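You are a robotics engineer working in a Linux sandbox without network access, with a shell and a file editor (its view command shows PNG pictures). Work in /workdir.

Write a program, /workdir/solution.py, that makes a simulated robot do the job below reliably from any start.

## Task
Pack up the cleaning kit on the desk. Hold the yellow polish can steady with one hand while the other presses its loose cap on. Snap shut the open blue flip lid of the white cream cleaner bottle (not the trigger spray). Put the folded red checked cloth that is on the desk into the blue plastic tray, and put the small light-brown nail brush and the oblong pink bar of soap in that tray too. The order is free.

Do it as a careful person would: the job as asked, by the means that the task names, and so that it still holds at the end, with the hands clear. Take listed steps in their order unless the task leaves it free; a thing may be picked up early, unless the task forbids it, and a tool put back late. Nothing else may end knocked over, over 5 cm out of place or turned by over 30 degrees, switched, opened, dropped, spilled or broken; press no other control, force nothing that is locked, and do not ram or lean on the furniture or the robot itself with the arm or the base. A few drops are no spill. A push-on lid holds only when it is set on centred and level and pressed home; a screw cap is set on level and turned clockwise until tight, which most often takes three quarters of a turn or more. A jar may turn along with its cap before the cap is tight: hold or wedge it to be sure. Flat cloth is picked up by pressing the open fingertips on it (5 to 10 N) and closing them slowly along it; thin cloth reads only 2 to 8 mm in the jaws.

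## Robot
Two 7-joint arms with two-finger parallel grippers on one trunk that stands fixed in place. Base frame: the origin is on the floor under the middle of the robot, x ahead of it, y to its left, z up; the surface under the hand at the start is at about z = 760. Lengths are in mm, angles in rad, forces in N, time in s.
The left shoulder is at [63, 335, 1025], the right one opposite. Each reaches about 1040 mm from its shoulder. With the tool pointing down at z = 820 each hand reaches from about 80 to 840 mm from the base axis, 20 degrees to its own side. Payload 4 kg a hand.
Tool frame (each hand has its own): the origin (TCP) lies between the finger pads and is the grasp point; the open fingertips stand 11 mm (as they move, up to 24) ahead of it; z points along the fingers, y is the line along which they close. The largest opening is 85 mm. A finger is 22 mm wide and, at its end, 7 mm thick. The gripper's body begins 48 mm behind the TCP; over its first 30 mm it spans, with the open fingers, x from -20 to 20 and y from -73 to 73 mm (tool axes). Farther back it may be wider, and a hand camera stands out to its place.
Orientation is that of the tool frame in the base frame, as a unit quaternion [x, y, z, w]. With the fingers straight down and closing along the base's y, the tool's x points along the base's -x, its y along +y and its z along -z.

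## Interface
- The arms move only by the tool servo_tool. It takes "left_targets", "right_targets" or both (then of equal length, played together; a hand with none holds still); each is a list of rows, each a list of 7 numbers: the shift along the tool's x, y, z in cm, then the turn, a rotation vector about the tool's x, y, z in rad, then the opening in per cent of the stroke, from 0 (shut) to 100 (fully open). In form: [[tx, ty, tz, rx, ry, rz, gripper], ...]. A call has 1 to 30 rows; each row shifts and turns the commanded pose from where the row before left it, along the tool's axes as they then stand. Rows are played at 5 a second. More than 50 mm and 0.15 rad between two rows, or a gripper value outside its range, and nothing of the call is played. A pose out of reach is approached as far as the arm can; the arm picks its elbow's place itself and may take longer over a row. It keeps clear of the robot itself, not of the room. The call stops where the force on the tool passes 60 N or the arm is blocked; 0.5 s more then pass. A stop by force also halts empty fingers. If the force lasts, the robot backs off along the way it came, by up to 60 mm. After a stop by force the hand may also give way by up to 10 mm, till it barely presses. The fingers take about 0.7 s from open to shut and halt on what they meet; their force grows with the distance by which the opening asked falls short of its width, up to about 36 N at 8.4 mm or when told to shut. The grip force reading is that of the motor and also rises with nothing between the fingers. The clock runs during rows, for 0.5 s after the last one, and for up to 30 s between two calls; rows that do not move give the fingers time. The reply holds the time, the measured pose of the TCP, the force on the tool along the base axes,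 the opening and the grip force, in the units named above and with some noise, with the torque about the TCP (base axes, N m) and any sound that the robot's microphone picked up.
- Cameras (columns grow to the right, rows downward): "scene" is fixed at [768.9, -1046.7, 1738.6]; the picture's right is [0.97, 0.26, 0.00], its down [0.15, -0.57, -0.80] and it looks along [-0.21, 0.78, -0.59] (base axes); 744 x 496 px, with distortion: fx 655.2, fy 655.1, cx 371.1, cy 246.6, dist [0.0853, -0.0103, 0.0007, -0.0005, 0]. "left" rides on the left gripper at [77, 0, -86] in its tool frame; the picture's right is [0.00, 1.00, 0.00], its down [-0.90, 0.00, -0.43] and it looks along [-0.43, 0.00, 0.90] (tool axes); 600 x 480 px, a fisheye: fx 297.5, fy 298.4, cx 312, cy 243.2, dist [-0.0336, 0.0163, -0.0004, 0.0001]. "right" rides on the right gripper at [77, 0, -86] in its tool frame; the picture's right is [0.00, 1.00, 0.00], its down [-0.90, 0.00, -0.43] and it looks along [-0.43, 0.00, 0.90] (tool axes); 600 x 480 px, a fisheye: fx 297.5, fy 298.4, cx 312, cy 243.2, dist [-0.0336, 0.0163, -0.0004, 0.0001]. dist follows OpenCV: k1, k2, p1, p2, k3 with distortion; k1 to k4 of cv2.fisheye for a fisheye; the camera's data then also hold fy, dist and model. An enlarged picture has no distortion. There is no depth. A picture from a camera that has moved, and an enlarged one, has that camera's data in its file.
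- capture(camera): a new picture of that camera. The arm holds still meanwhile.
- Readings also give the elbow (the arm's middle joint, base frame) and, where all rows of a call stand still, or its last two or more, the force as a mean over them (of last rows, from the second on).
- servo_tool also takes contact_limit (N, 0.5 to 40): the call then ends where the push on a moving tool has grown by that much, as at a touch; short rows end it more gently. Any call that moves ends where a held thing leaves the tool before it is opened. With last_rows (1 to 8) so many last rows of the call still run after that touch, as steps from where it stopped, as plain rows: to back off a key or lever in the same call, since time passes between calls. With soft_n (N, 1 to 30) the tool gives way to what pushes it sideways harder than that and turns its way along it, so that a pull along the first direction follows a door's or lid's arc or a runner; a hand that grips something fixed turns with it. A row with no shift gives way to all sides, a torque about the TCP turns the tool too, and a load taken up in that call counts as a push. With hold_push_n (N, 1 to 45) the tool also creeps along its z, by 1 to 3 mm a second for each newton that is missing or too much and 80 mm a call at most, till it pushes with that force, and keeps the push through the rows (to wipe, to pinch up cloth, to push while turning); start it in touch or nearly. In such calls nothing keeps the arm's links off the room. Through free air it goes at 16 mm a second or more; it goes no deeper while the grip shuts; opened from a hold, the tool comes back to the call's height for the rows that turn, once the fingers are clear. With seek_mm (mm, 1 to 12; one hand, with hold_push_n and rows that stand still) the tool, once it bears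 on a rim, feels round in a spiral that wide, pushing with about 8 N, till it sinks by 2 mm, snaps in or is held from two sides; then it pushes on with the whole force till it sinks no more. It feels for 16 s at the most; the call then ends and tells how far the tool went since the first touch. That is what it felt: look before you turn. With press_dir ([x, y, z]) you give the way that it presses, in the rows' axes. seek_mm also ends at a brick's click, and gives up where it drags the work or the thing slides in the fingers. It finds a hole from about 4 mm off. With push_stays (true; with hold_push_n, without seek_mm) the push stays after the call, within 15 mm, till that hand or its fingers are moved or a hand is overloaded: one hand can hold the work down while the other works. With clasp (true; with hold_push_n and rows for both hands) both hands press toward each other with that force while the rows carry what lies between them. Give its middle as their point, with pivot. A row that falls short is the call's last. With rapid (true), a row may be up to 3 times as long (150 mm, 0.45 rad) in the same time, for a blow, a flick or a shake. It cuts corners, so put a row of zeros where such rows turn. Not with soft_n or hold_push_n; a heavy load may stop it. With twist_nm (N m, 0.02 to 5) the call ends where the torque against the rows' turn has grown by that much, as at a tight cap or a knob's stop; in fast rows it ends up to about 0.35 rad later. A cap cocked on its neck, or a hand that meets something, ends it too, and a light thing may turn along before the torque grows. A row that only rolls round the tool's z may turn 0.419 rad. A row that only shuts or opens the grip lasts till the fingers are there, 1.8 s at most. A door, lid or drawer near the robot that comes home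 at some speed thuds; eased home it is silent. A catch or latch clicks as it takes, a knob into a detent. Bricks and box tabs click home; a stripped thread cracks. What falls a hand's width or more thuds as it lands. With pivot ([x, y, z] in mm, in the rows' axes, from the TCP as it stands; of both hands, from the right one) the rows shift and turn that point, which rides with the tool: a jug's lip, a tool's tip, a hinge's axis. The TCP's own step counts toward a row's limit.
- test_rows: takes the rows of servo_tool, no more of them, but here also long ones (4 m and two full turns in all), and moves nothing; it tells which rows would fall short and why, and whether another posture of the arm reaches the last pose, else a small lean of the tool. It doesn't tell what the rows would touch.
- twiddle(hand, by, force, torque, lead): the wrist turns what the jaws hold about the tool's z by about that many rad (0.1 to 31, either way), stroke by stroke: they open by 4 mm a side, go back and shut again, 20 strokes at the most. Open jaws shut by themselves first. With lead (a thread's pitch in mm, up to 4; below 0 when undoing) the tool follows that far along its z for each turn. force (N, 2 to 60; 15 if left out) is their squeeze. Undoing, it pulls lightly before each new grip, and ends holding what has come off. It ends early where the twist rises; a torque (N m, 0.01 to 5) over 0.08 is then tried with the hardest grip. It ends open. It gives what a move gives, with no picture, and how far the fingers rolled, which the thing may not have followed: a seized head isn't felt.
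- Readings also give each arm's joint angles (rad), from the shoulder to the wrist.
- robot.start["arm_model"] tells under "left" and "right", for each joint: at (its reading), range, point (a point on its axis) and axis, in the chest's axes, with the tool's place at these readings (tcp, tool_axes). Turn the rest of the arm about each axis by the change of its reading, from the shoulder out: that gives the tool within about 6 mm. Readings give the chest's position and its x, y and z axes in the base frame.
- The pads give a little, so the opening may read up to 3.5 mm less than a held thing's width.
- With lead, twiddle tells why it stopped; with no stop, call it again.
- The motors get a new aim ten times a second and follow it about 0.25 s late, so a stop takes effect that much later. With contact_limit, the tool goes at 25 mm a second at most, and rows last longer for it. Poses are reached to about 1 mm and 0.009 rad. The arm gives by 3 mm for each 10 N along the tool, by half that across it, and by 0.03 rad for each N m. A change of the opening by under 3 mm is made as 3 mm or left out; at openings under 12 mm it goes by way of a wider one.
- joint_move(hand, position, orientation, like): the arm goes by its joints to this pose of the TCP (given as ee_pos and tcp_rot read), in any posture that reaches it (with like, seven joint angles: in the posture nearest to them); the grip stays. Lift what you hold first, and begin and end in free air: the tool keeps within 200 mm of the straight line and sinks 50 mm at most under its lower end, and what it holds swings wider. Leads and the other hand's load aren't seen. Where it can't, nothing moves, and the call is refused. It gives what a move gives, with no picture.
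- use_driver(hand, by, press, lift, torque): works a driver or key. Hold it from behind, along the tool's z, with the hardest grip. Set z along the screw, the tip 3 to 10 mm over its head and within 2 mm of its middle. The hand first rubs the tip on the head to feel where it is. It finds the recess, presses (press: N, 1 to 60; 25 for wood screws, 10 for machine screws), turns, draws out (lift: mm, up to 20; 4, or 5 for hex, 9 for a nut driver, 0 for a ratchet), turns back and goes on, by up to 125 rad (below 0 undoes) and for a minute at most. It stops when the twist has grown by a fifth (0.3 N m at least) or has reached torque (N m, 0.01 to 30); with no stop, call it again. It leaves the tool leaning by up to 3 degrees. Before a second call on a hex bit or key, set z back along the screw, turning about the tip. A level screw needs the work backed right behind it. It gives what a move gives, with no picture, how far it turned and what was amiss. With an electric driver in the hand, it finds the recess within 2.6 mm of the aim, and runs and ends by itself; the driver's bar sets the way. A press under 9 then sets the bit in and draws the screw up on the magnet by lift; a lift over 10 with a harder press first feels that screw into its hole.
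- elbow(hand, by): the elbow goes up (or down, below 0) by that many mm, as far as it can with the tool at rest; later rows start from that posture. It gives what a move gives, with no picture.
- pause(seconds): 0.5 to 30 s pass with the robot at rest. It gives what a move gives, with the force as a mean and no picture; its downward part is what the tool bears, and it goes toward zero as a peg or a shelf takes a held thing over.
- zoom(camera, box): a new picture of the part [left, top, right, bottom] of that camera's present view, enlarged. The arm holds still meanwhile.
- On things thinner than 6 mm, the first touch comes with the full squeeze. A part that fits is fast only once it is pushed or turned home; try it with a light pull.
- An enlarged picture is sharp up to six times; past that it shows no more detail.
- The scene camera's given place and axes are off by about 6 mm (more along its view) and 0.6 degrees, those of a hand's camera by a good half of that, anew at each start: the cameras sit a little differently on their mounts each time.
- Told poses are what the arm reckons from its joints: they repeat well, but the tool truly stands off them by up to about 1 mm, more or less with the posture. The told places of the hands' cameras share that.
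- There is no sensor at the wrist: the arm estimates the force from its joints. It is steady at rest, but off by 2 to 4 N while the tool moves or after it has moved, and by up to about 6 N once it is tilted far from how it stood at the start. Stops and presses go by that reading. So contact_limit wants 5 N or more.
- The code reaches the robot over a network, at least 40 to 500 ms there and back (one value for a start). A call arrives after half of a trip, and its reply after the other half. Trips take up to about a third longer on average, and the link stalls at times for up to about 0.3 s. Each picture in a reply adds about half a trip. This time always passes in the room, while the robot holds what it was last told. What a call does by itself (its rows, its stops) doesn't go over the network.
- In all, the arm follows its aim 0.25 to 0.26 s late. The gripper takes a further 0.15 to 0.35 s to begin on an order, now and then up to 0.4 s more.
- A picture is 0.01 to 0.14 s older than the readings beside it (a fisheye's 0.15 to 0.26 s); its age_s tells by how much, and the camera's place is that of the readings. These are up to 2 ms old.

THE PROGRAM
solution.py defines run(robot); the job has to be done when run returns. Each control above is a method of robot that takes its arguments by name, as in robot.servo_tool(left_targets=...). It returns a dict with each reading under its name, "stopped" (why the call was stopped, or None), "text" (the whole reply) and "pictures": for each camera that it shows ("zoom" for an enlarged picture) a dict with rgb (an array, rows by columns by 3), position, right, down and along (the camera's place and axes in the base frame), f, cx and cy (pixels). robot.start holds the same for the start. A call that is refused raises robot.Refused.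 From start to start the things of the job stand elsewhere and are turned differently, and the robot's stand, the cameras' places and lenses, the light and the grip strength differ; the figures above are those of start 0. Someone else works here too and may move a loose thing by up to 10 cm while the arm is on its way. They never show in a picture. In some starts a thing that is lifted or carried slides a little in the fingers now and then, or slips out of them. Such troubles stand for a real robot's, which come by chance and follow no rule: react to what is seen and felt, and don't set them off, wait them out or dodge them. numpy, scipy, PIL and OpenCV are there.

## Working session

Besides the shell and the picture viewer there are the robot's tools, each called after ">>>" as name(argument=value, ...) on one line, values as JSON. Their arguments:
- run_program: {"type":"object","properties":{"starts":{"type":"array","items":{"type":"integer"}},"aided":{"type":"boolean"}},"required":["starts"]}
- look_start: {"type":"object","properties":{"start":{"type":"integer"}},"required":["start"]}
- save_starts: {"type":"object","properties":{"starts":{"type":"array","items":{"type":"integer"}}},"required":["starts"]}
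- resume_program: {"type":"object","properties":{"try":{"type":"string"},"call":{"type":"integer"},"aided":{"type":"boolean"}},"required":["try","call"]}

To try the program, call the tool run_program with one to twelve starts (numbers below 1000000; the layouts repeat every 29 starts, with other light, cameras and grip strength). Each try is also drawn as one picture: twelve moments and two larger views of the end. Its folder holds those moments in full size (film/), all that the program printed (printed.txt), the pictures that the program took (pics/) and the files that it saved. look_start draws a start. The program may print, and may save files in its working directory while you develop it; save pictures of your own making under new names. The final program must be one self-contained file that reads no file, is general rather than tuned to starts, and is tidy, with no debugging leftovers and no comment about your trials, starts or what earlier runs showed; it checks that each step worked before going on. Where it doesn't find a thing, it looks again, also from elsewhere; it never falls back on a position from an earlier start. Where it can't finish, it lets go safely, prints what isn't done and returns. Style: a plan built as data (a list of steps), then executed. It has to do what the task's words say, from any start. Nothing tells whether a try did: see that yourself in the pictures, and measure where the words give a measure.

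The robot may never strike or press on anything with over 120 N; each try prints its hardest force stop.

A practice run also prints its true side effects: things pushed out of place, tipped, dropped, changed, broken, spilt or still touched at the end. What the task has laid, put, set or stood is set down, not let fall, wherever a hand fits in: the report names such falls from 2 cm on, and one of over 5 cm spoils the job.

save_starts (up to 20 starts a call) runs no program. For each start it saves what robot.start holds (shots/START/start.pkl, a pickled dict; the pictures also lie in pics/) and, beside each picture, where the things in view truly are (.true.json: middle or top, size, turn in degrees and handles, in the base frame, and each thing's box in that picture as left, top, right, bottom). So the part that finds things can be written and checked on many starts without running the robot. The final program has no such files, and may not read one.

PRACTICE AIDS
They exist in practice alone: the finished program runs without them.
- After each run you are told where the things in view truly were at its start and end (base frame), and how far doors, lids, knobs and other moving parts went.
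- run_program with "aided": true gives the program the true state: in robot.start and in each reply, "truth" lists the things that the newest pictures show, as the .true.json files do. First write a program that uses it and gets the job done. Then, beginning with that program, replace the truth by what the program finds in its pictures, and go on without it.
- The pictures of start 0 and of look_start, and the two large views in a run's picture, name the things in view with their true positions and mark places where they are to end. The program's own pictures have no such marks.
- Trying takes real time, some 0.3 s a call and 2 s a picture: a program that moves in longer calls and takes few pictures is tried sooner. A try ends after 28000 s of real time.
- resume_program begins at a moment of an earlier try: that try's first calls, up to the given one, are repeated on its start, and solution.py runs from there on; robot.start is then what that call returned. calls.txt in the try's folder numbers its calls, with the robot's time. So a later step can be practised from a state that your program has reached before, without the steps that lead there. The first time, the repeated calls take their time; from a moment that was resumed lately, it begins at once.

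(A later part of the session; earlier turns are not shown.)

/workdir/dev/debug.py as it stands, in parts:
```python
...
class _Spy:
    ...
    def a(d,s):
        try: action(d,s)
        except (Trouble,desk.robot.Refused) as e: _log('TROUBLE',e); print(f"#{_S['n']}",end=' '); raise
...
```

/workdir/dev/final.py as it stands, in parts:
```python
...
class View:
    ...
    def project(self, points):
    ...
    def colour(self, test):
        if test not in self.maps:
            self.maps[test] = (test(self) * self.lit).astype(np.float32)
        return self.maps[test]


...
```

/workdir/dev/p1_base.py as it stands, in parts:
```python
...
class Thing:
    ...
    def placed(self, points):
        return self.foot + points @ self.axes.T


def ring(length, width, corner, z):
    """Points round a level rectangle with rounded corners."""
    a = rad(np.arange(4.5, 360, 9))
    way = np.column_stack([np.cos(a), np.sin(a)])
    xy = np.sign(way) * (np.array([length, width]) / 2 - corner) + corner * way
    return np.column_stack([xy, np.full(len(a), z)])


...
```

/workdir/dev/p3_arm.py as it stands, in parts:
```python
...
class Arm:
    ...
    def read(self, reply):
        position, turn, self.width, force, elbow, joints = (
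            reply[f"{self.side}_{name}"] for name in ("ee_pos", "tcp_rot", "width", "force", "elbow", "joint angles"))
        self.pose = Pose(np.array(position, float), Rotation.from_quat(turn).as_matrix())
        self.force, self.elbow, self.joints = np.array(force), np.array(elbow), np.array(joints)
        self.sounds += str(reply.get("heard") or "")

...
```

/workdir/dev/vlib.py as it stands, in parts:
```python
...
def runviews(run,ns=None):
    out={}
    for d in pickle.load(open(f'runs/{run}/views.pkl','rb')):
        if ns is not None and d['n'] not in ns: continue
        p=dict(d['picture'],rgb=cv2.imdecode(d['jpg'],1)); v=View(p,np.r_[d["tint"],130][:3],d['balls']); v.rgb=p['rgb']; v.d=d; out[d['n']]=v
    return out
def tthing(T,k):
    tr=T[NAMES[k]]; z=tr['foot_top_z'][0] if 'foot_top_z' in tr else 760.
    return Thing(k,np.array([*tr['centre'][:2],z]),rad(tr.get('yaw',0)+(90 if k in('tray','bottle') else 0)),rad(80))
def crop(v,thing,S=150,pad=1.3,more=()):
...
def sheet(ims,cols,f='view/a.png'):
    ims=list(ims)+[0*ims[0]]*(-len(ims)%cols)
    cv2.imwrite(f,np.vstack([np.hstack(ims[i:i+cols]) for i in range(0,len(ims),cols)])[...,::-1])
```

```bash
cd /workdir && sed -n 1,75p runs/010_start0/log.txt | cut -c1-170; echo ...; grep -n -A22 'press the cap' runs/010_start0/log.txt | head -30 | cut -c1-200
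```

```text
== carry_out look over the desk cpu0
#1 t8 r swing [440.6,-340.1,1130] [5,36] F[1,-4,-1] w85.3 J[0,2,-0.2,0.8,0.3]   
#2 t19 l swing [439.8,120.3,1130] [-5,36] F[1,-0,-0] w85.3 J[-0.1,1.8,0.5,0.9,-0.9]   
#5 t23 l 8 [639.4,299.3,1129.6] [-0,28] F[1,-1,-2] w85.3 J[0.3,1.4,-0.1,1,0]   
#7 t27 r 9 [640.1,-140.4,1130.5] [5,28] F[1,-3,-0] w85.3 J[-0.3,1.2,0.3,1.1,-0.4]   
   see#8 can 4 [943,-128] 0  q0.58 err[261,-21] z857 tilt0
   see#8 bottle 4 [567,-350] -90 lid0 q0.79 err[-3,0] -180d z863 tilt0
   see#8 cap 4 [751,-193] 0  q0.62 err[1,-3] z786 tilt0
   see#8 tray 4 [439,-112] 22  q0.82 err[-4,1] 0d z790 tilt0
   see#8 cloth 4 [474,176] 3  [182,192,30] err[6,-1] z765 tiltNone
   see#8 soap 4 [743,217] -23  q0.85 err[0,-3] -3d z775 tilt0
   see#8 brush 4 [796,93] -49  q0.84 err[1,-3] -1d z777 tilt0
== carry_out snap the flip lid shut cpu5
#9 t34 l 6 [541,479.2,1129.3] [-5,14] F[1,-1,-0] w85.3 J[0.4,1.3,-0.2,1.4,0.6]   
#10 t38 r 11 [510.7,-462.8,1056] [-2,12] F[3,-3,-1] w85.3 J[-0.2,1.6,-0,1.1,0.3]   
#12 t42 r 7 [517.7,-234.8,1054.5] [-2,12] F[1,-2,-2] w85.3 J[-0.3,1.6,0.2,1.1,-0.4]   
   see#13 bottle 2 [569,-352] -64 lid0 q0.76 err[-1,-2] -154d z863 tilt0
#14 t45 r 6 [591.4,-395.7,1069.2] [26,-0] F[-0,-2,-0] w85.3 J[-0.3,1,0.2,1.6,0.5]   
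   see#15 bottle 1 [571,-350] -103 lid0 q0.59 err[1,0] 167d z863 tilt0
#16 t49 r 2 [591.1,-393.8,1069.4] [26,-0] F[-1,-1,-2] w0.0 J[-0.3,1,0.2,1.6,0.5]   
#17 t53 r 12 14 [590.5,-394.9,1014.4] [26,0] F[1,-0,-1] w0.0 J[-0.3,1.2,0.2,1.4,0.4]   
#18 t58 r 22 15 [568.3,-351.1,1001.6] [26,0] F[1,-3,-1] w0.0 J[-0.4,1.3,0.2,1.3,0.4]   
   JUMP#18-19 cream cleaner flip lid [570,-329,987] [570,-323,986] None None None
   JUMP#18-19 cream cleaner [570,-350,863] [570,-344,864] 0.0 0.0 3
#19 t62 r 15 15 [569.1,-351.2,991.1] [26,0] F[0,-3,0] w0.0 J[-0.3,1.3,0.2,1.3,0.4] STOP stopped in row 15 (right hand): touch pose now   
#20 t66 r 15 28 [569.8,-351.7,991] [26,0] F[1,-3,1] w0.0 J[-0.3,1.3,0.2,1.3,0.4] STOP stopped in row 15 (right hand): touch pose now   
#21 t70 r 15 40 [570.4,-352.3,990.8] [26,1] F[-4,-3,36] w0.0 J[-0.3,1.3,0.2,1.3,0.4]   
   JUMP#21-22 cream cleaner [571,-344,863] [570,-351,863] 0.0 0.0 1
#22 t71 r 4 [569.4,-350.9,1028.6] [26,0] F[-0,-3,-3] w0.0 J[-0.3,1.2,0.2,1.4,0.4]   
#23 t72 r 3 [570.3,-352.2,1050.6] [26,1] F[0,-2,0] w0.0 J[-0.3,1.2,0.2,1.4,0.4]   
#24 t75 r 2 [570.2,-352.2,1050.4] [26,1] F[0,-2,0] w85.3 J[-0.3,1.2,0.2,1.4,0.4]   
#25 t77 r 5 [511.3,-465.2,1055.6] [-2,12] F[3,-1,-2] w85.3 J[-0.2,1.6,0,1.1,0.3]   
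#27 t80 r 7 [519.5,-235,1054.5] [-2,12] F[1,-2,-1] w85.3 J[-0.3,1.6,0.2,1.1,-0.4]   
   see#28 bottle 2 [569,-353] 87 lid85 q0.78 err[-1,-3] -3d z863 tilt0
== carry_out snap the flip lid shut cpu8
#29 t84 r 7 [512,-466.3,1055.6] [-2,12] F[1,-3,-2] w85.3 J[-0.2,1.6,0,1.1,0.3]   
#31 t87 r 7 [519.9,-234.8,1055.3] [-2,12] F[0,-2,-3] w85.3 J[-0.3,1.6,0.2,1.2,-0.4]   
   see#32 bottle 2 [569,-354] 87 lid87 q0.78 err[-1,-4] -3d z863 tilt0
#33 t90 r 3 [571.9,-305,1065.5] [-3,0] F[-1,-1,-2] w85.3 J[-0.3,1.1,0.1,1.5,-0.2]   
   see#34 bottle 1 NONE {'centre': [570.0, -350.0, 863.0], 'yaw': 0.0, 'tilt': 0, 'foot_top_z': [760.0, 965.0], 'n': 34}    
TROUBLE the bottle is not where it was
== let_go left cpu10
== let_go right cpu10
== carry_out snap the flip lid shut cpu10
#35 t93 r 6 [539.8,-478.4,1129.8] [5,14] F[2,-3,-2] w85.3 J[-0.3,1.3,0,1.4,0.4]   
#36 t96 r 5 [439.7,-340.4,1129.4] [5,36] F[3,-3,-1] w85.3 J[-0.3,2,-0.4,0.9,0.6]   
#37 t99 r swing [439.7,-340.4,1130.5] [5,36] F[2,-1,-2] w85.3 J[0,2,-0.2,0.8,0.3]   
#39 t103 l 11 [438.7,122.2,1130.7] [-5,36] F[3,-2,-1] w85.3 J[-0.3,1.8,0.4,0.9,-0.8]   
#41 t106 l 8 [640.5,300.6,1130.1] [-0,28] F[2,-2,-1] w85.3 J[-0,1.4,0,1,-0.1]   
#43 t110 r 9 [640.7,-139.9,1128.6] [5,28] F[1,-3,0] w85.3 J[-0.3,1.2,0.3,1.1,-0.5]   
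   see#44 can 4 [945,-128] 0  q0.58 err[263,-21] z857 tilt0
   see#44 bottle 4 [569,-351] 93 lid92 q0.82 err[-1,-1] 3d z863 tilt0
   see#44 cap 4 [751,-193] 0  q0.62 err[1,-3] z786 tilt0
   see#44 tray 4 [439,-112] 22  q0.81 err[-4,1] 0d z790 tilt0
   see#44 cloth 4 [475,176] 4  [181,194,30] err[7,-1] z765 tiltNone
   see#44 soap 4 [743,217] -21  q0.85 err[0,-3] -1d z775 tilt0
   see#44 brush 4 [797,93] -50  q0.84 err[2,-3] -2d z777 tilt0
#45 t116 l 6 [539.7,477.5,1130.8] [-5,14] F[1,1,0] w85.3 J[0,1.3,-0.1,1.4,0.5]   
#46 t120 r 11 [510.9,-464.6,1054] [-2,12] F[0,-2,-1] w85.3 J[-0.2,1.6,-0,1.1,0.3]   
#48 t123 r 7 [520.8,-234,1054.9] [-2,12] F[0,-1,-1] w85.3 J[-0.3,1.6,0.2,1.1,-0.4]   
   see#49 bottle 2 [569,-354] 87 lid87 q0.78 err[-1,-4] -3d z863 tilt0
#50 t126 r 3 [572.2,-303.3,1066.4] [-2,0] F[3,-1,1] w85.3 J[-0.3,1.1,0.1,1.5,-0.2]   
   see#51 bottle 1 NONE {'centre': [570.0, -350.0, 863.0], 'yaw': 0.0, 'tilt': 0, 'foot_top_z': [760.0, 965.0], 'n': 51}    
TROUBLE the bottle is not where it was
== let_go left cpu16
== let_go right cpu16
== carry_out put the cloth in the tray cpu16
#52 t129 r 6 [539.4,-479.4,1130] [5,14] F[0,-0,-2] w85.3 J[-0.3,1.3,-0,1.4,0.4]   
#53 t134 l 11 [473.8,176.8,935.4] [4,0] F[2,0,-1] w85.3 J[-0.1,1.7,0,1,-0.5]   
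   see#54 cloth 1 [474,178] 5  [182,198,30] err[6,1] z765 tiltNone
#55 t139 l 17 14 [473.2,178.7,855.3] [4,0] F[1,2,-1] w85.3 J[-0.1,1.8,0.1,0.8,-0.5]   
   see#56 cloth 1 [472,182] 90  [188,184,30] err[4,5] z765 tiltNone
#57 t142 l 11 14 [472.4,181.5,804.6] [4,0] F[1,0,-2] w85.3 J[-0.1,1.9,0.1,0.7,-0.5]   
#58 t146 l 13 6 [471.9,181.5,774.1] [4,0] F[1,0,1] w85.3 J[-0.1,1.9,0.1,0.6,-0.5] STOP stopped in row 13 (left hand): touch pose now l  
#59 t147 l 3 8 [472.1,181.3,773.7] [4,0] F[-1,1,8] w85.7 J[-0.1,1.9,0.1,0.6,-0.5]   
...
125:== carry_out press the cap on the can cpu23
126-#110 t266 l 20 [542.3,478.9,1134] [-5,14] F[3,-2,-1] w85.3 J[0.3,1.3,-0.2,1.4,0.5]   
127-#111 t267 l 1 [539.8,479.6,1129.8] [-5,14] F[3,-1,-1] w85.3 J[0.3,1.3,-0.2,1.4,0.5]   
128-#112 t275 l swing [700.4,380.2,1129.9] [4,88] F[2,-3,-1] w85.3 J[0,2.2,0,-1,-0]   
129-#113 t279 l 16 [839,-73.6,888.9] [-27,85] F[2,-1,0] w85.3 J[-0.1,1.3,0,-0.9,0.1]   
130-   see#114 can 1 [943,-130] 0  q0.53 err[261,-23] z857 tilt0
131-#115 t283 l 12 14 [888.7,-102.9,882.6] [-28,85] F[0,0,0] w85.3 J[-0.1,1.1,0,-0.7,0.1]   
132-   see#116 can 1 [945,-127] 0  q0.43 err[263,-20] z857 tilt0
133-#117 t287 l 13 14 [944.5,-127.5,878.3] [-27,85] F[2,-2,-2] w85.3 J[-0.1,0.6,0,-0.5,0.1]   
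134-#118 t289 l 2 [944.6,-127.3,878.8] [-27,85] F[2,-2,-2] w0.0 J[-0.1,0.6,0,-0.5,0.1]   
135-TROUBLE the can is not in the left hand, whose jaws read 0 mm
136-== let_go left cpu24
137-#119 t291 l 2 [944.6,-127.3,878.8] [-27,85] F[2,-2,-2] w85.3 J[-0.1,0.6,0,-0.5,0.1]   
138-== let_go right cpu24
139:== carry_out press the cap on the can cpu24
140-#120 t294 l 4 [839.4,-71.8,889.3] [-27,85] F[0,-2,-1] w85.3 J[-0.1,1.3,0,-0.9,0.1]   
141-   see#121 can 1 [943,-129] 0  q0.52 err[261,-22] z857 tilt0
142-#122 t298 l 12 14 [889.2,-101,882] [-27,85] F[1,-1,-1] w85.3 J[-0.1,1.1,0,-0.7,0.1]   
143-   see#123 can 1 [944,-127] 0  q0.43 err[262,-20] z857 tilt0
144-#124 t302 l 13 14 [944.1,-129.1,878.3] [-28,85] F[1,-2,-1] w85.3 J[-0.1,0.6,0,-0.5,0.1]   
145-#125 t304 l 2 [944.2,-128.7,878.4] [-28,85] F[0,-2,-2] w0.0 J[-0.1,0.6,0,-0.5,0.1]   
146-TROUBLE the can is not in the left hand, whose jaws read 0 mm
147-== let_go left cpu26
148-#126 t306 l 2 [944.2,-128.7,878.4] [-28,85] F[0,-2,-2] w85.3 J[-0.1,0.6,0,-0.5,0.1]   
149-== let_go right cpu26
150:== carry_out press the cap on the can cpu26
151-#127 t309 l 4 [838.5,-71.7,889.5] [-28,85] F[2,-1,-1] w85.3 J[-0.1,1.3,0,-0.9,0.1]   
152-   see#128 can 1 [943,-127] 0  q0.52 err[261,-20] z857 tilt0
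153-#129 t313 l 12 14 [889.7,-100.1,881.8] [-28,85] F[0,-1,0] w85.3 J[-0.1,1.1,0,-0.7,0.1]   
154-   see#130 can 1 [945,-127] 0  q0.43 err[263,-20] z857 tilt0
```

```bash
cd /workdir && for s in 2 3; do grep -A48 -m1 'press the cap' runs/010_start$s/log.txt | cut -c1-330; done
```

```text
== carry_out press the cap on the can cpu15
#83 t181 l 14 [539.3,481,1129.1] [-5,14] F[-1,-0,-0] w85.1 J[0.4,1.3,-0.2,1.4,0.6]   
#84 t189 l swing [700.7,379.6,1129.7] [4,88] F[-2,0,-2] w85.1 J[-0,2.2,0,-1,0]   
#85 t192 l 10 [712.7,129.1,890.6] [-59,86] F[-4,0,0] w85.1 J[-0.1,1.6,1.3,-1.3,-0.3]   
   see#86 can 1 [775,21] 0  q0.79 err[5,-3] z857 tilt0
#87 t196 l 14 14 [743.2,71.5,883.3] [-59,85] F[-3,2,-2] w85.1 J[-0.1,1.5,1.2,-1.2,-0.4]   
   see#88 can 1 [774,19] 0  q0.76 err[4,-5] z857 tilt0
#89 t199 l 13 14 [774.5,19,877.3] [-59,85] F[-2,0,0] w85.1 J[-0.1,1.4,1.1,-1.1,-0.4]   
#90 t202 l 2 [774.2,19.2,877.7] [-59,85] F[-3,1,0] w56.1 J[-0.1,1.4,1.1,-1.1,-0.4]   
#91 t207 r 17 [709,-99.4,871.3] [15,31] F[1,2,-1] w85.1 J[-0.1,1.5,0.3,0.4,-0.4]   
   see#92 cap 1 [753,-89] 0  q0.88 err[3,1] z786 tilt0
#93 t210 r 9 14 [731.9,-95.4,832.3] [15,31] F[0,2,-0] w85.1 J[-0.1,1.4,0.3,0.3,-0.4]   
   see#94 cap 1 [755,-89] 0  q0.89 err[5,1] z786 tilt0
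#95 t212 r 10 14 [754.6,-88.3,794.1] [15,31] F[1,3,-2] w85.1 J[-0.1,1.3,0.3,0.3,-0.4]   
#96 t215 r 2 [754.2,-88.4,794.8] [15,31] F[2,2,1] w52.4 J[-0.1,1.3,0.3,0.3,-0.4]   
#97 t216 r 3 [754.7,-88.5,839.1] [15,31] F[1,2,-1] w52.4 J[-0.1,1.3,0.4,0.4,-0.4]   [cap [-8,0,6] t0]
#98 t221 r 16 [775.2,20.3,1012.9] [60,31] F[-1,2,-1] w52.4 J[-0.7,0.4,0.3,1.3,0.6]   [cap [-9,0,5] t0]
#99 t222 r 3 [773.7,18.3,994.9] [60,31] F[0,3,-0] w56.1 J[-0.7,0.5,0.3,1.2,0.6]   [cap [-8,1,4] t0]
   can/cap [('[773.6,25.2,763.3]', '[0,0]'), ('[775.7,5.6,959.9]', '[0,0]')] truth {'centre': [771.0, 24.0, 858.0], 'yaw': -84.0, 'tilt': 0, 'foot_top_z': [760.0, 955.0], 'n': 100} {'centre': [772.0, 14.0, 987.0], 'yaw': 45.0, 'tilt': 0, 'foot_top_z': [961.0, 1013.0], 'n': 100}
#101 t224 r 4 [771.1,37.8,994.7] [60,31] F[1,3,-0] w56.1 J[-0.7,0.5,0.3,1.2,0.6]   [cap [-8,1,4] t0]
   can/cap [('[773.9,24.2,761.7]', '[0,0]'), ('[772.7,25.9,959.4]', '[0,0]')] truth {'centre': [771.0, 24.0, 858.0], 'yaw': -84.0, 'tilt': 0, 'foot_top_z': [760.0, 955.0], 'n': 102} {'centre': [769.0, 33.0, 987.0], 'yaw': 45.0, 'tilt': 0, 'foot_top_z': [961.0, 1013.0], 'n': 102}
#103 t225 r 1 [772.4,36.7,995.3] [60,31] F[0,3,-0] w56.1 J[-0.7,0.5,0.3,1.2,0.6]   [cap [-9,0,4] t0]
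   can/cap [('[774.2,25.5,763.3]', '[0,0]'), ('[773.7,25.7,960]', '[0,0]')] truth {'centre': [771.0, 24.0, 858.0], 'yaw': -84.0, 'tilt': 0, 'foot_top_z': [760.0, 955.0], 'n': 104} {'centre': [770.0, 32.0, 987.0], 'yaw': 45.0, 'tilt': 0, 'foot_top_z': [961.0, 1013.0], 'n': 104}
#105 t228 r 16 6 [773.8,34.9,966.2] [60,31] F[0,1,1] w56.1 J[-0.7,0.6,0.3,1.1,0.6] STOP stopped in row 13 (right hand): touch pose now   [cap [-9,1,4] t0]
#106 t230 r 6 6 [774,32.8,959.3] [60,31] F[-0,2,1] w56.1 J[-0.7,0.6,0.3,1.1,0.6] STOP stopped in row 6 (right hand): touch pose now l  [cap [-9,1,5] t1]
#107 t233 r 10 12 [774.1,32.6,959.2] [60,31] F[-0,2,1] w56.1 J[-0.7,0.6,0.3,1.1,0.6] STOP stopped in row 10 (right hand): touch pose now   [cap [-9,0,4] t1]
#108 t235 r 10 20 [774.5,32.1,959] [59,31] F[-2,1,14] w56.1 J[-0.7,0.6,0.3,1.1,0.6]   [cap [-9,1,4] t1]
#109 t237 r 2 [774.8,32.1,958.5] [59,31] F[-0,3,0] w85.1 J[-0.7,0.6,0.3,1.1,0.6]   [cap [-8,0,4] t1]
#110 t239 r 5 [774.7,33.6,1000.4] [59,31] F[0,2,-2] w85.1 J[-0.7,0.5,0.3,1.2,0.6]   
#111 t240 r 2 [774.6,32.3,1013.3] [59,31] F[0,3,-1] w85.1 J[-0.7,0.4,0.3,1.2,0.6]   
#112 t242 r 2 [774.9,31.8,1013.3] [59,31] F[-0,3,-1] w0.0 J[-0.7,0.4,0.3,1.2,0.6]   
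#113 t243 r 2 [772.7,16.7,1017.1] [60,31] F[0,2,-1] w0.0 J[-0.7,0.5,0.3,1.3,0.6]   
#114 t245 r 8 6 [772.9,16.8,1003.2] [60,31] F[-0,3,-0] w0.0 J[-0.7,0.5,0.3,1.2,0.6] STOP stopped in row 8 (right hand): touch pose now l  
#115 t248 r 15 25 [773.9,16.1,1001.3] [60,32] F[-3,1,19] w0.0 J[-0.7,0.6,0.3,1.1,0.6]  HEARD snap 
#116 t250 r 3 [773.1,17.5,1008.9] [60,31] F[0,3,-0] w0.0 J[-0.7,0.5,0.3,1.2,0.6]   
#117 t251 r 3 [774.4,15.3,1032.5] [60,32] F[-0,3,-0] w0.0 J[-0.7,0.5,0.3,1.3,0.6]   
#118 t253 r 2 [774.3,15.8,1032.5] [60,32] F[-0,3,-0] w85.1 J[-0.7,0.5,0.3,1.3,0.6]   
#119 t257 r 16 [539.3,-480,1130.1] [5,14] F[1,0,-1] w85.1 J[-0.5,1.3,0.1,1.4,0.3]   
#120 t259 r swing [540.4,-480.6,1130] [5,14] F[0,1,-1] w85.1 J[-0,1.3,-0.1,1.4,0.5]   
#121 t261 l 2 [775.4,21.8,877.9] [-59,85] F[-3,1,-0] w85.1 J[-0.1,1.4,1.1,-1.1,-0.4]   [can [-21,1,-3] t0]
#122 t263 l 8 [718.9,115.2,887.6] [-59,85] F[-2,1,-1] w85.1 J[-0.1,1.6,1.2,-1.3,-0.3]   
== park left cpu17
#123 t266 l 11 [701.2,380.4,1129.6] [4,88] F[-1,-0,-2] w85.1 J[-0,2.2,0,-1,0]   
#124 t273 l swing [540,479.5,1129.9] [-5,14] F[-1,-1,-1] w85.1 J[-0,1.3,-0.1,1.3,0.5]   
== park right cpu18
== carry_out press the cap on the can cpu15
#81 t201 l 20 [539,480.9,1130.1] [-5,14] F[0,-0,0] w85.1 J[0.3,1.3,-0.2,1.4,0.5]   
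#82 t209 l swing [699.7,380.1,1130.2] [4,88] F[-0,-1,-1] w85.1 J[-0,2.2,0,-1,-0]   
#83 t213 l 14 [750,-30.2,888.2] [-41,85] F[3,-1,-3] w85.1 J[-0.2,1.7,0.5,-1.1,-0]   
   see#84 can 1 [845,-119] 0  q0.76 err[11,-10] z857 tilt0
#85 t217 l 15 14 [800.4,-79.8,883.2] [-42,85] F[2,-0,-2] w85.1 J[-0.2,1.4,0.4,-0.9,-0.1]   
   see#86 can 1 [842,-117] 0  q0.78 err[8,-8] z857 tilt0
#87 t221 l 12 14 [841.9,-117.5,879] [-41,85] F[2,-1,-2] w85.1 J[-0.2,1.2,0.5,-0.8,-0.1]   
#88 t223 l 2 [842.9,-117.4,879.1] [-41,85] F[3,-2,-2] w56.1 J[-0.2,1.2,0.5,-0.8,-0.1]   
#89 t227 r 15 [714.9,-213.7,870.2] [30,31] F[0,2,-1] w85.1 J[-0.4,1.5,0.1,0.4,0.4]   
   see#90 cap 1 [751,-190] 0  q0.90 err[1,0] z786 tilt0
#91 t230 r 9 14 [730.4,-201.7,832.1] [30,31] F[1,-0,1] w85.1 J[-0.4,1.5,0.1,0.3,0.4]   
   see#92 cap 1 [753,-189] 0  q0.88 err[3,1] z786 tilt0
#93 t233 r 10 14 [754.5,-189.6,794.7] [30,31] F[-1,1,-1] w85.1 J[-0.3,1.4,0.1,0.3,0.4]   
#94 t235 r 2 [753.8,-189.9,795.2] [30,31] F[-1,2,-1] w52.1 J[-0.3,1.4,0.1,0.3,0.4]   
#95 t237 r 3 [754.2,-189.5,839.5] [30,31] F[-0,-0,-1] w52.1 J[-0.4,1.4,0.1,0.4,0.4]   [cap [-7,-0,5] t0]
#96 t241 r 18 [843,-117.9,1013.8] [-15,31] F[-2,1,-1] w52.1 J[0.3,0.4,0,1.3,-0.6]   [cap [-7,1,6] t0]
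#97 t243 r 3 [842.4,-116.4,995.2] [-15,31] F[-1,-0,-2] w54.8 J[0.3,0.4,0,1.2,-0.6]   [cap [-6,0,6] t0]
   can/cap [('[821.9,-81.1,788.3]', '[0,0]'), ('[845.4,-122.7,962.5]', '[0,0]')] truth {'centre': [834.0, -110.0, 858.0], 'yaw': -46.0, 'tilt': 1, 'foot_top_z': [760.0, 956.0], 'n': 98} {'centre': [840.0, -117.0, 986.0], 'yaw': -47.0, 'tilt': 0, 'foot_top_z': [960.0, 1012.0], 'n': 98}
#99 t246 r 10 [818.7,-75.5,994.6] [-15,31] F[0,0,-2] w56.1 J[0.3,0.5,0.1,1.2,-0.7]   [cap [-7,0,6] t0]
   can/cap [('[834.9,-109.1,768]', '[0,0]'), ('[841.9,-76.1,962.9]', '[0,0]')] truth {'centre': [834.0, -110.0, 858.0], 'yaw': -46.0, 'tilt': 1, 'foot_top_z': [760.0, 956.0], 'n': 100} {'centre': [816.0, -75.0, 986.0], 'yaw': -47.0, 'tilt': 0, 'foot_top_z': [960.0, 1012.0], 'n': 100}
#101 t248 r 7 [811.3,-108.4,995] [-15,31] F[-1,0,-0] w56.1 J[0.3,0.7,0.1,1.1,-0.7]   [cap [-7,1,6] t0]
   can/cap [('[836.9,-79.4,774.3]', '[0,0]'), ('[813,-115.8,962.3]', '[0,0]')] truth {'centre': [834.0, -110.0, 858.0], 'yaw': -46.0, 'tilt': 1, 'foot_top_z': [760.0, 956.0], 'n': 102} {'centre': [808.0, -108.0, 987.0], 'yaw': -47.0, 'tilt': 0, 'foot_top_z': [961.0, 1013.0], 'n': 102}
#103 t251 r 9 [836,-71.5,994.8] [-15,31] F[-1,-1,-1] w56.1 J[0.3,0.3,0,1.3,-0.7]   [cap [-7,0,6] t0]
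#104 t254 r 16 6 [835.9,-71.3,977.6] [-15,31] F[-1,-1,1] w56.1 J[0.3,0.4,0,1.3,-0.7] STOP stopped in row 8 (right hand): touch pose now l  [cap [-7,1,6] t0]
#105 t255 r 10 6 [835.6,-70.6,977.2] [-15,31] F[-1,-1,0] w56.1 J[0.3,0.4,0,1.2,-0.7] STOP stopped in row 4 (right hand): touch pose now l  [cap [-7,0,6] t0]
#106 t258 r 10 12 [835.4,-70.7,976.6] [-15,31] F[-0,-0,1] w56.1 J[0.3,0.4,0,1.2,-0.7] STOP stopped in row 10 (right hand): touch pose now   [cap [-7,1,6] t0]
#107 t261 r 10 20 [835.2,-70.1,976.2] [-15,32] F[-2,0,12] w56.1 J[0.3,0.4,0.1,1.2,-0.7]   [cap [-7,1,5] t1]
#108 t263 r 2 [834.9,-70.6,976.3] [-15,32] F[0,-1,-1] w85.1 J[0.3,0.4,0.1,1.2,-0.7]   [cap [-52,-23,29] t103]
#109 t265 r 5 [836,-73.2,1016.4] [-15,31] F[-1,-0,0] w85.1 J[0.3,0,0,1.5,-0.7]   
#110 t266 r 2 [834.1,-71.9,1024.6] [-15,32] F[-1,-2,0] w85.1 J[0.4,0,-0,1.5,-0.7]   
#111 t268 r 2 [834.5,-72,1023.9] [-15,32] F[-1,-2,0] w0.0 J[0.4,0,-0,1.5,-0.7]   
#112 t270 r 5 [840.4,-116.8,1017.7] [-15,31] F[-2,0,-0] w0.0 J[0.4,0.4,-0,1.3,-0.6]   
#113 t272 r 9 6 [839.8,-116.1,993.5] [-15,31] F[-1,-0,-1] w0.0 J[0.4,0.5,-0,1.2,-0.6]   
#114 t276 r 15 25 [840.4,-117.1,973.7] [-15,31] F[2,-1,3] w0.0 J[0.4,0.6,-0,1.1,-0.6]   
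#115 t277 r 3 [839.4,-117.5,1000.2] [-15,31] F[-2,-0,-1] w0.0 J[0.4,0.5,-0,1.2,-0.6]   
#116 t279 r 2 [839.6,-116.6,1000.4] [-15,31] F[0,-1,0] w85.1 J[0.4,0.5,-0,1.2,-0.6]   
#117 t283 r 15 [539.8,-479.9,1129.6] [5,14] F[-0,2,-2] w85.1 J[0.3,1.3,-0.2,1.4,0.5]   
#118 t285 l 2 [843,-116.9,876.2] [-41,85] F[2,-0,-2] w85.1 J[-0.2,1.2,0.5,-0.8,-0.1]   [can [-20,-1,-11] t0]
   JUMP#118-119 lid [815,-38,925] [733,35,936] 164.0 164.0 100
#119 t287 l 8 [760.6,-44.2,886.3] [-42,85] F[1,0,-2] w85.1 J[-0.2,1.6,0.4,-1.1,-0]   
== carry_out press the cap on the can cpu17
   JUMP#119-120 lid [733,35,936] [623,416,1176] 164.0 -157.0 103
#120 t291 l 15 [700.1,380,1129.8] [4,88] F[-1,-1,-1] w85.1 J[-0,2.2,0,-1,0]   
#121 t299 l swing [540,480.5,1130.1] [-5,14] F[-0,0,0] w85.1 J[-0,1.3,-0.1,1.4,0.5]  HEARD thud, thud 
#122 t301 r 5 [440.3,-340.4,1129.4] [5,36] F[-0,-1,-1] w85.1 J[0.1,2,-0.1,0.8,0.3]   
#124 t305 l 11 [439.5,121.1,1131.1] [-5,36] F[-1,-1,-1] w85.1 J[-0.6,1.8,0.4,0.9,-0.8]   
#125 t308 l swing [440,120,1130.7] [-5,36] F[-0,-1,-1] w85.1 J[-0.1,1.8,0.5,0.9,-0.9]   
#127 t312 l 8 [640.3,300.3,1129.6] [-0,28] F[-2,1,-2] w85.1 J[0.3,1.4,-0.1,1,0]   
```

```bash
cd /workdir && cat > dev/v1.py <<'E'
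exec(open('dev/vlib.py').read())
ims=[]
for run,ns in(('010_start2',[86,88,100,104]),('010_start3',[84,86,98,100]),('010_start0',[114,116])):
    V=runviews(run,ns)
    for n in ns:
        v=V[n]; im=v.rgb.copy(); T=v.d['truth']
        for k in('can','cap'):
            t=tthing(T,k)
            for r,z in([(28.5,7),(28.5,24),(28.5,146),(28.5,161),(7.5,195)] if k=='can' else [(28.5,0),(28.5,50)]):
                for p in v.project(t.placed(ring(2*r,2*r,r,z))): cv2.circle(im,tuple(np.round(p).astype(int).tolist()),1,(255,0,0),-1)
        ims.append(cv2.resize(im,(500,400),interpolation=cv2.INTER_AREA))
sheet(ims,4)
E
python3 dev/v1.py && echo ok
```

```text
ok
```

View /workdir/view/a.png

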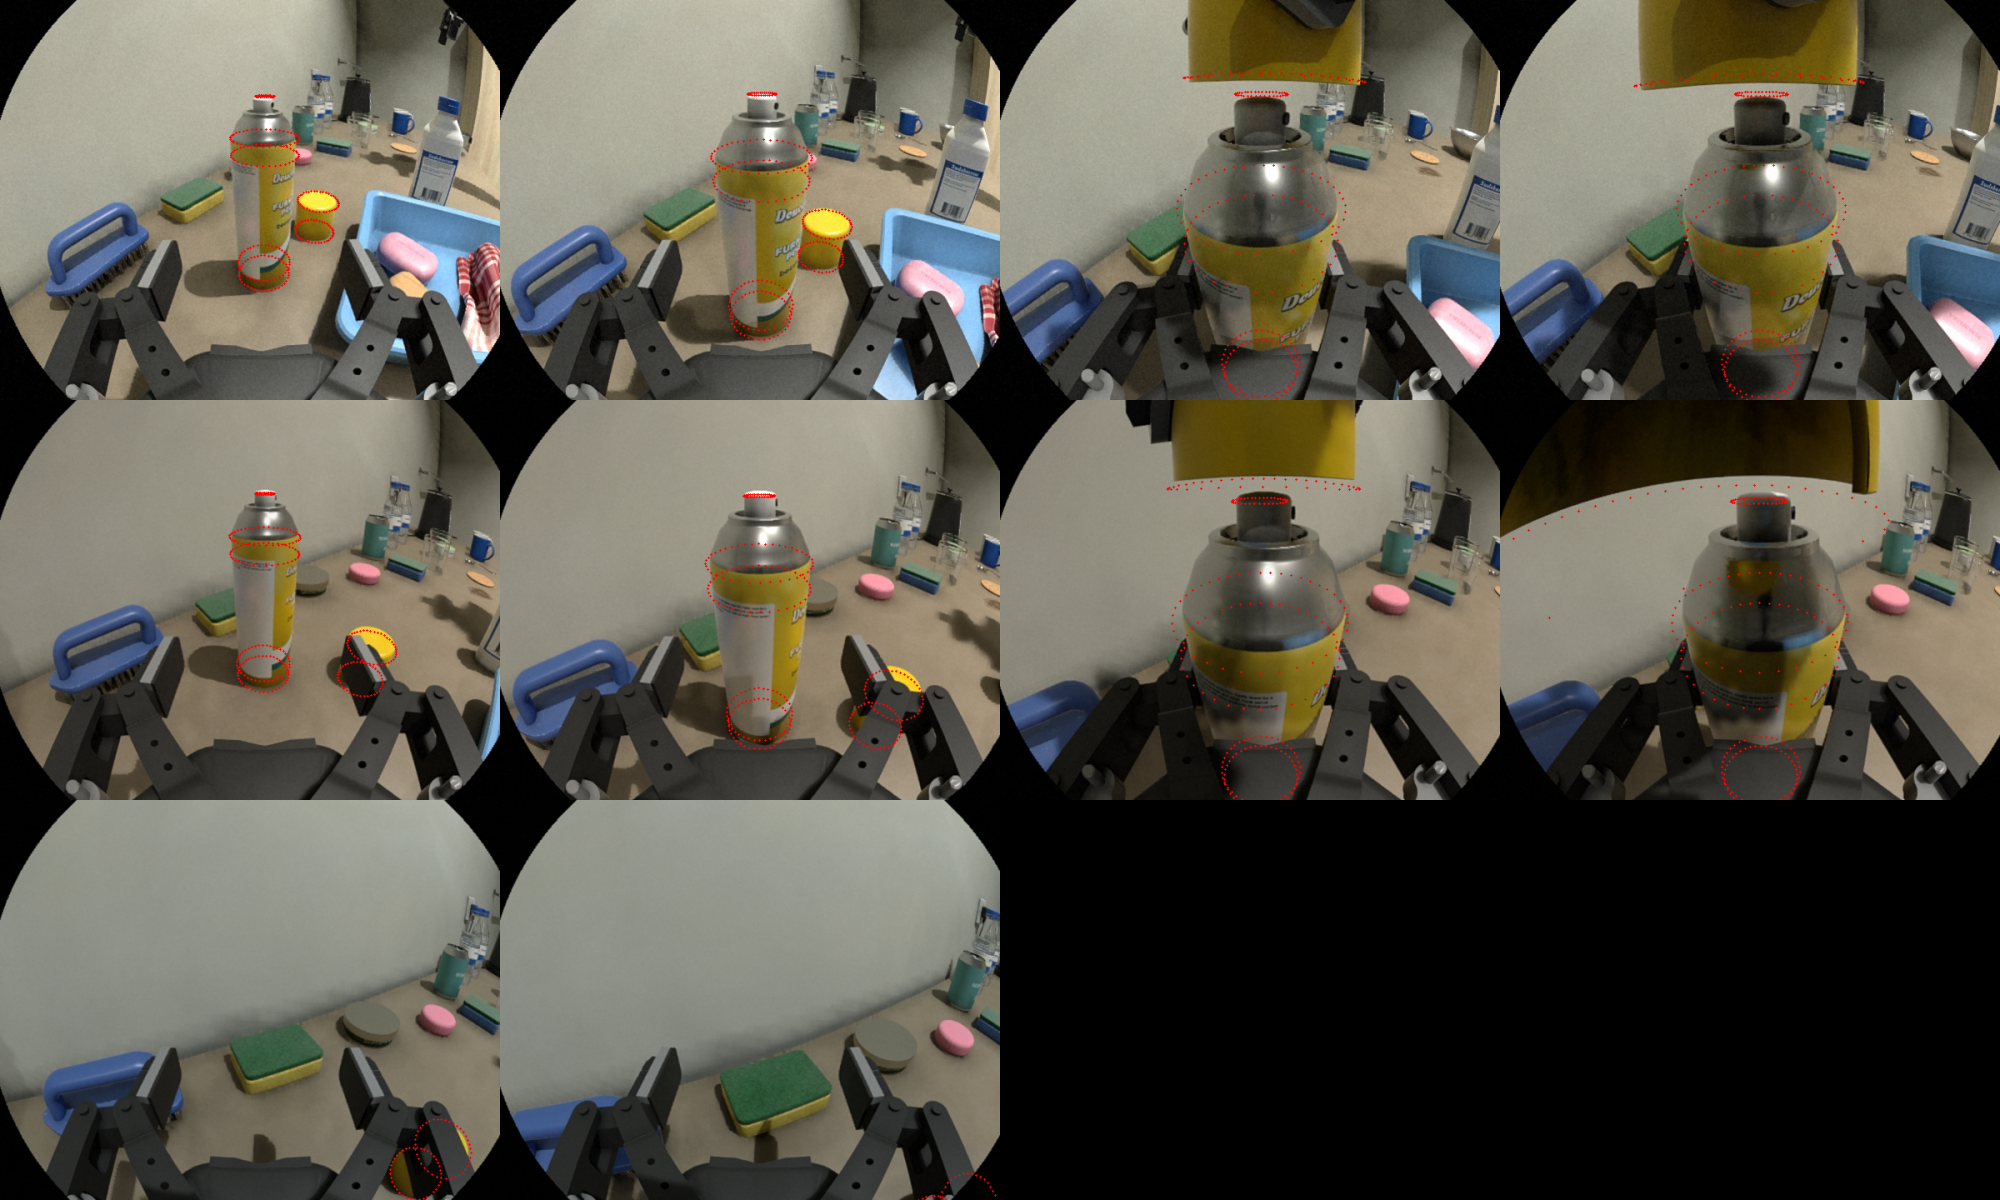

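```bash
cd /workdir && cat > dev/v2.py <<'E'
exec(open('dev/vlib.py').read())
V=runviews('010_start0',[3,4,6,8,2,5,7,11,13,15,34]); print(list(V))
T=V[8].d['truth']; ims=[]
for n in list(V)[:4]: ims.append(crop(V[n],tthing(T,'can'),220,.7))
for n in list(V): ims.append(crop(V[n],tthing(T,'bottle'),220,.7))
sheet(ims,4)
E
python3 dev/v2.py && echo ok
```

```text
[3, 4, 6, 8, 11, 13, 15, 34]
ok
```

View /workdir/view/a.png

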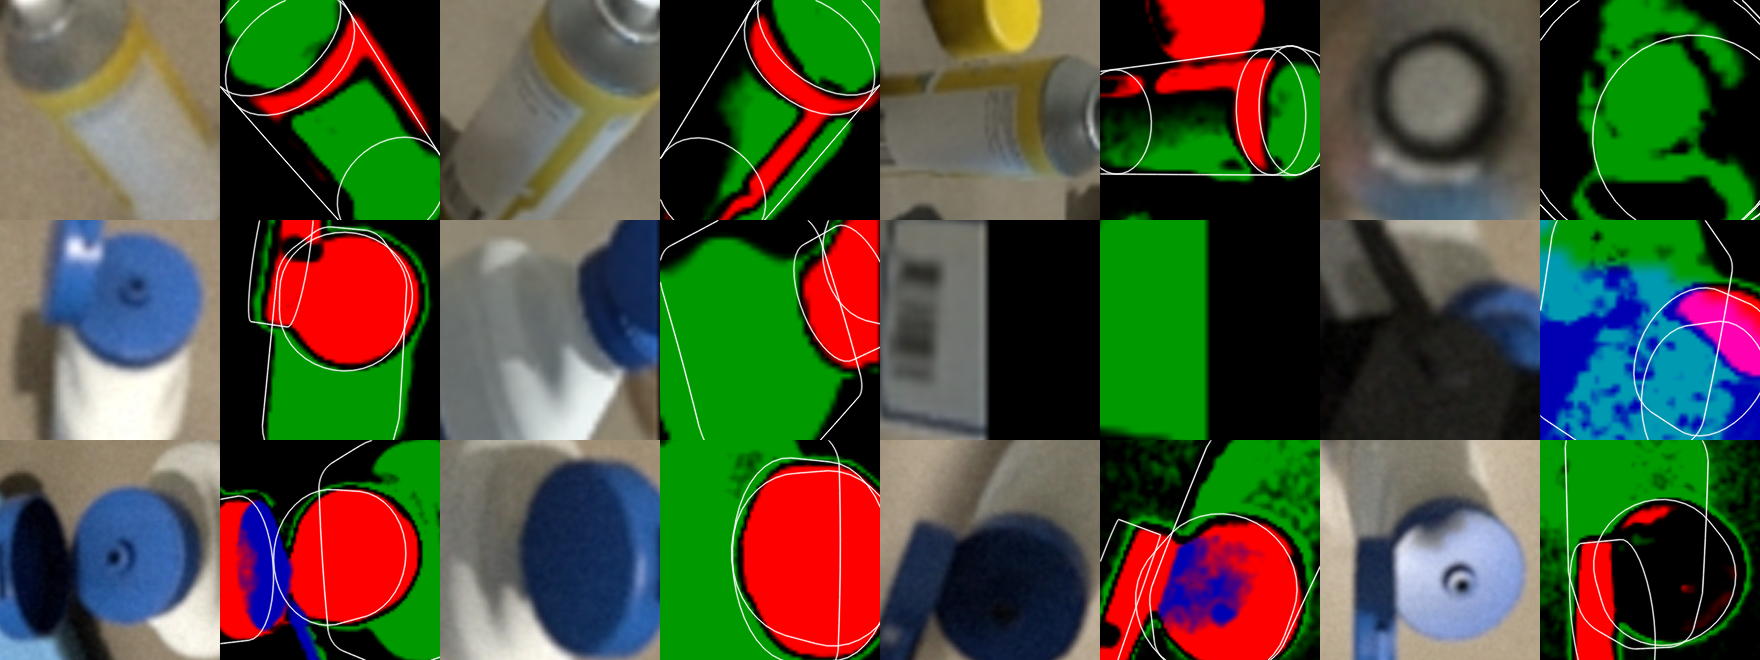

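```bash
cd /workdir && cat > dev/v1.py <<'E'
exec(open('dev/vlib.py').read())
ims=[]
for run,ns in(('010_start2',[100]),('010_start3',[98])):
    V=runviews(run,ns)
    for n in ns:
        v=V[n]; im=v.rgb.copy()
        mp=(np.dstack([v.colour(yellow),v.colour(white)*.6,(1-v.open)*.7])*255).astype(np.uint8)
        for a in(im,mp): ims.append(cv2.resize(a[:420,170:470],None,fx=1.5,fy=1.5,interpolation=cv2.INTER_CUBIC))
sheet(ims,4)
E
python3 dev/v1.py && echo ok
```

```text
ok
```

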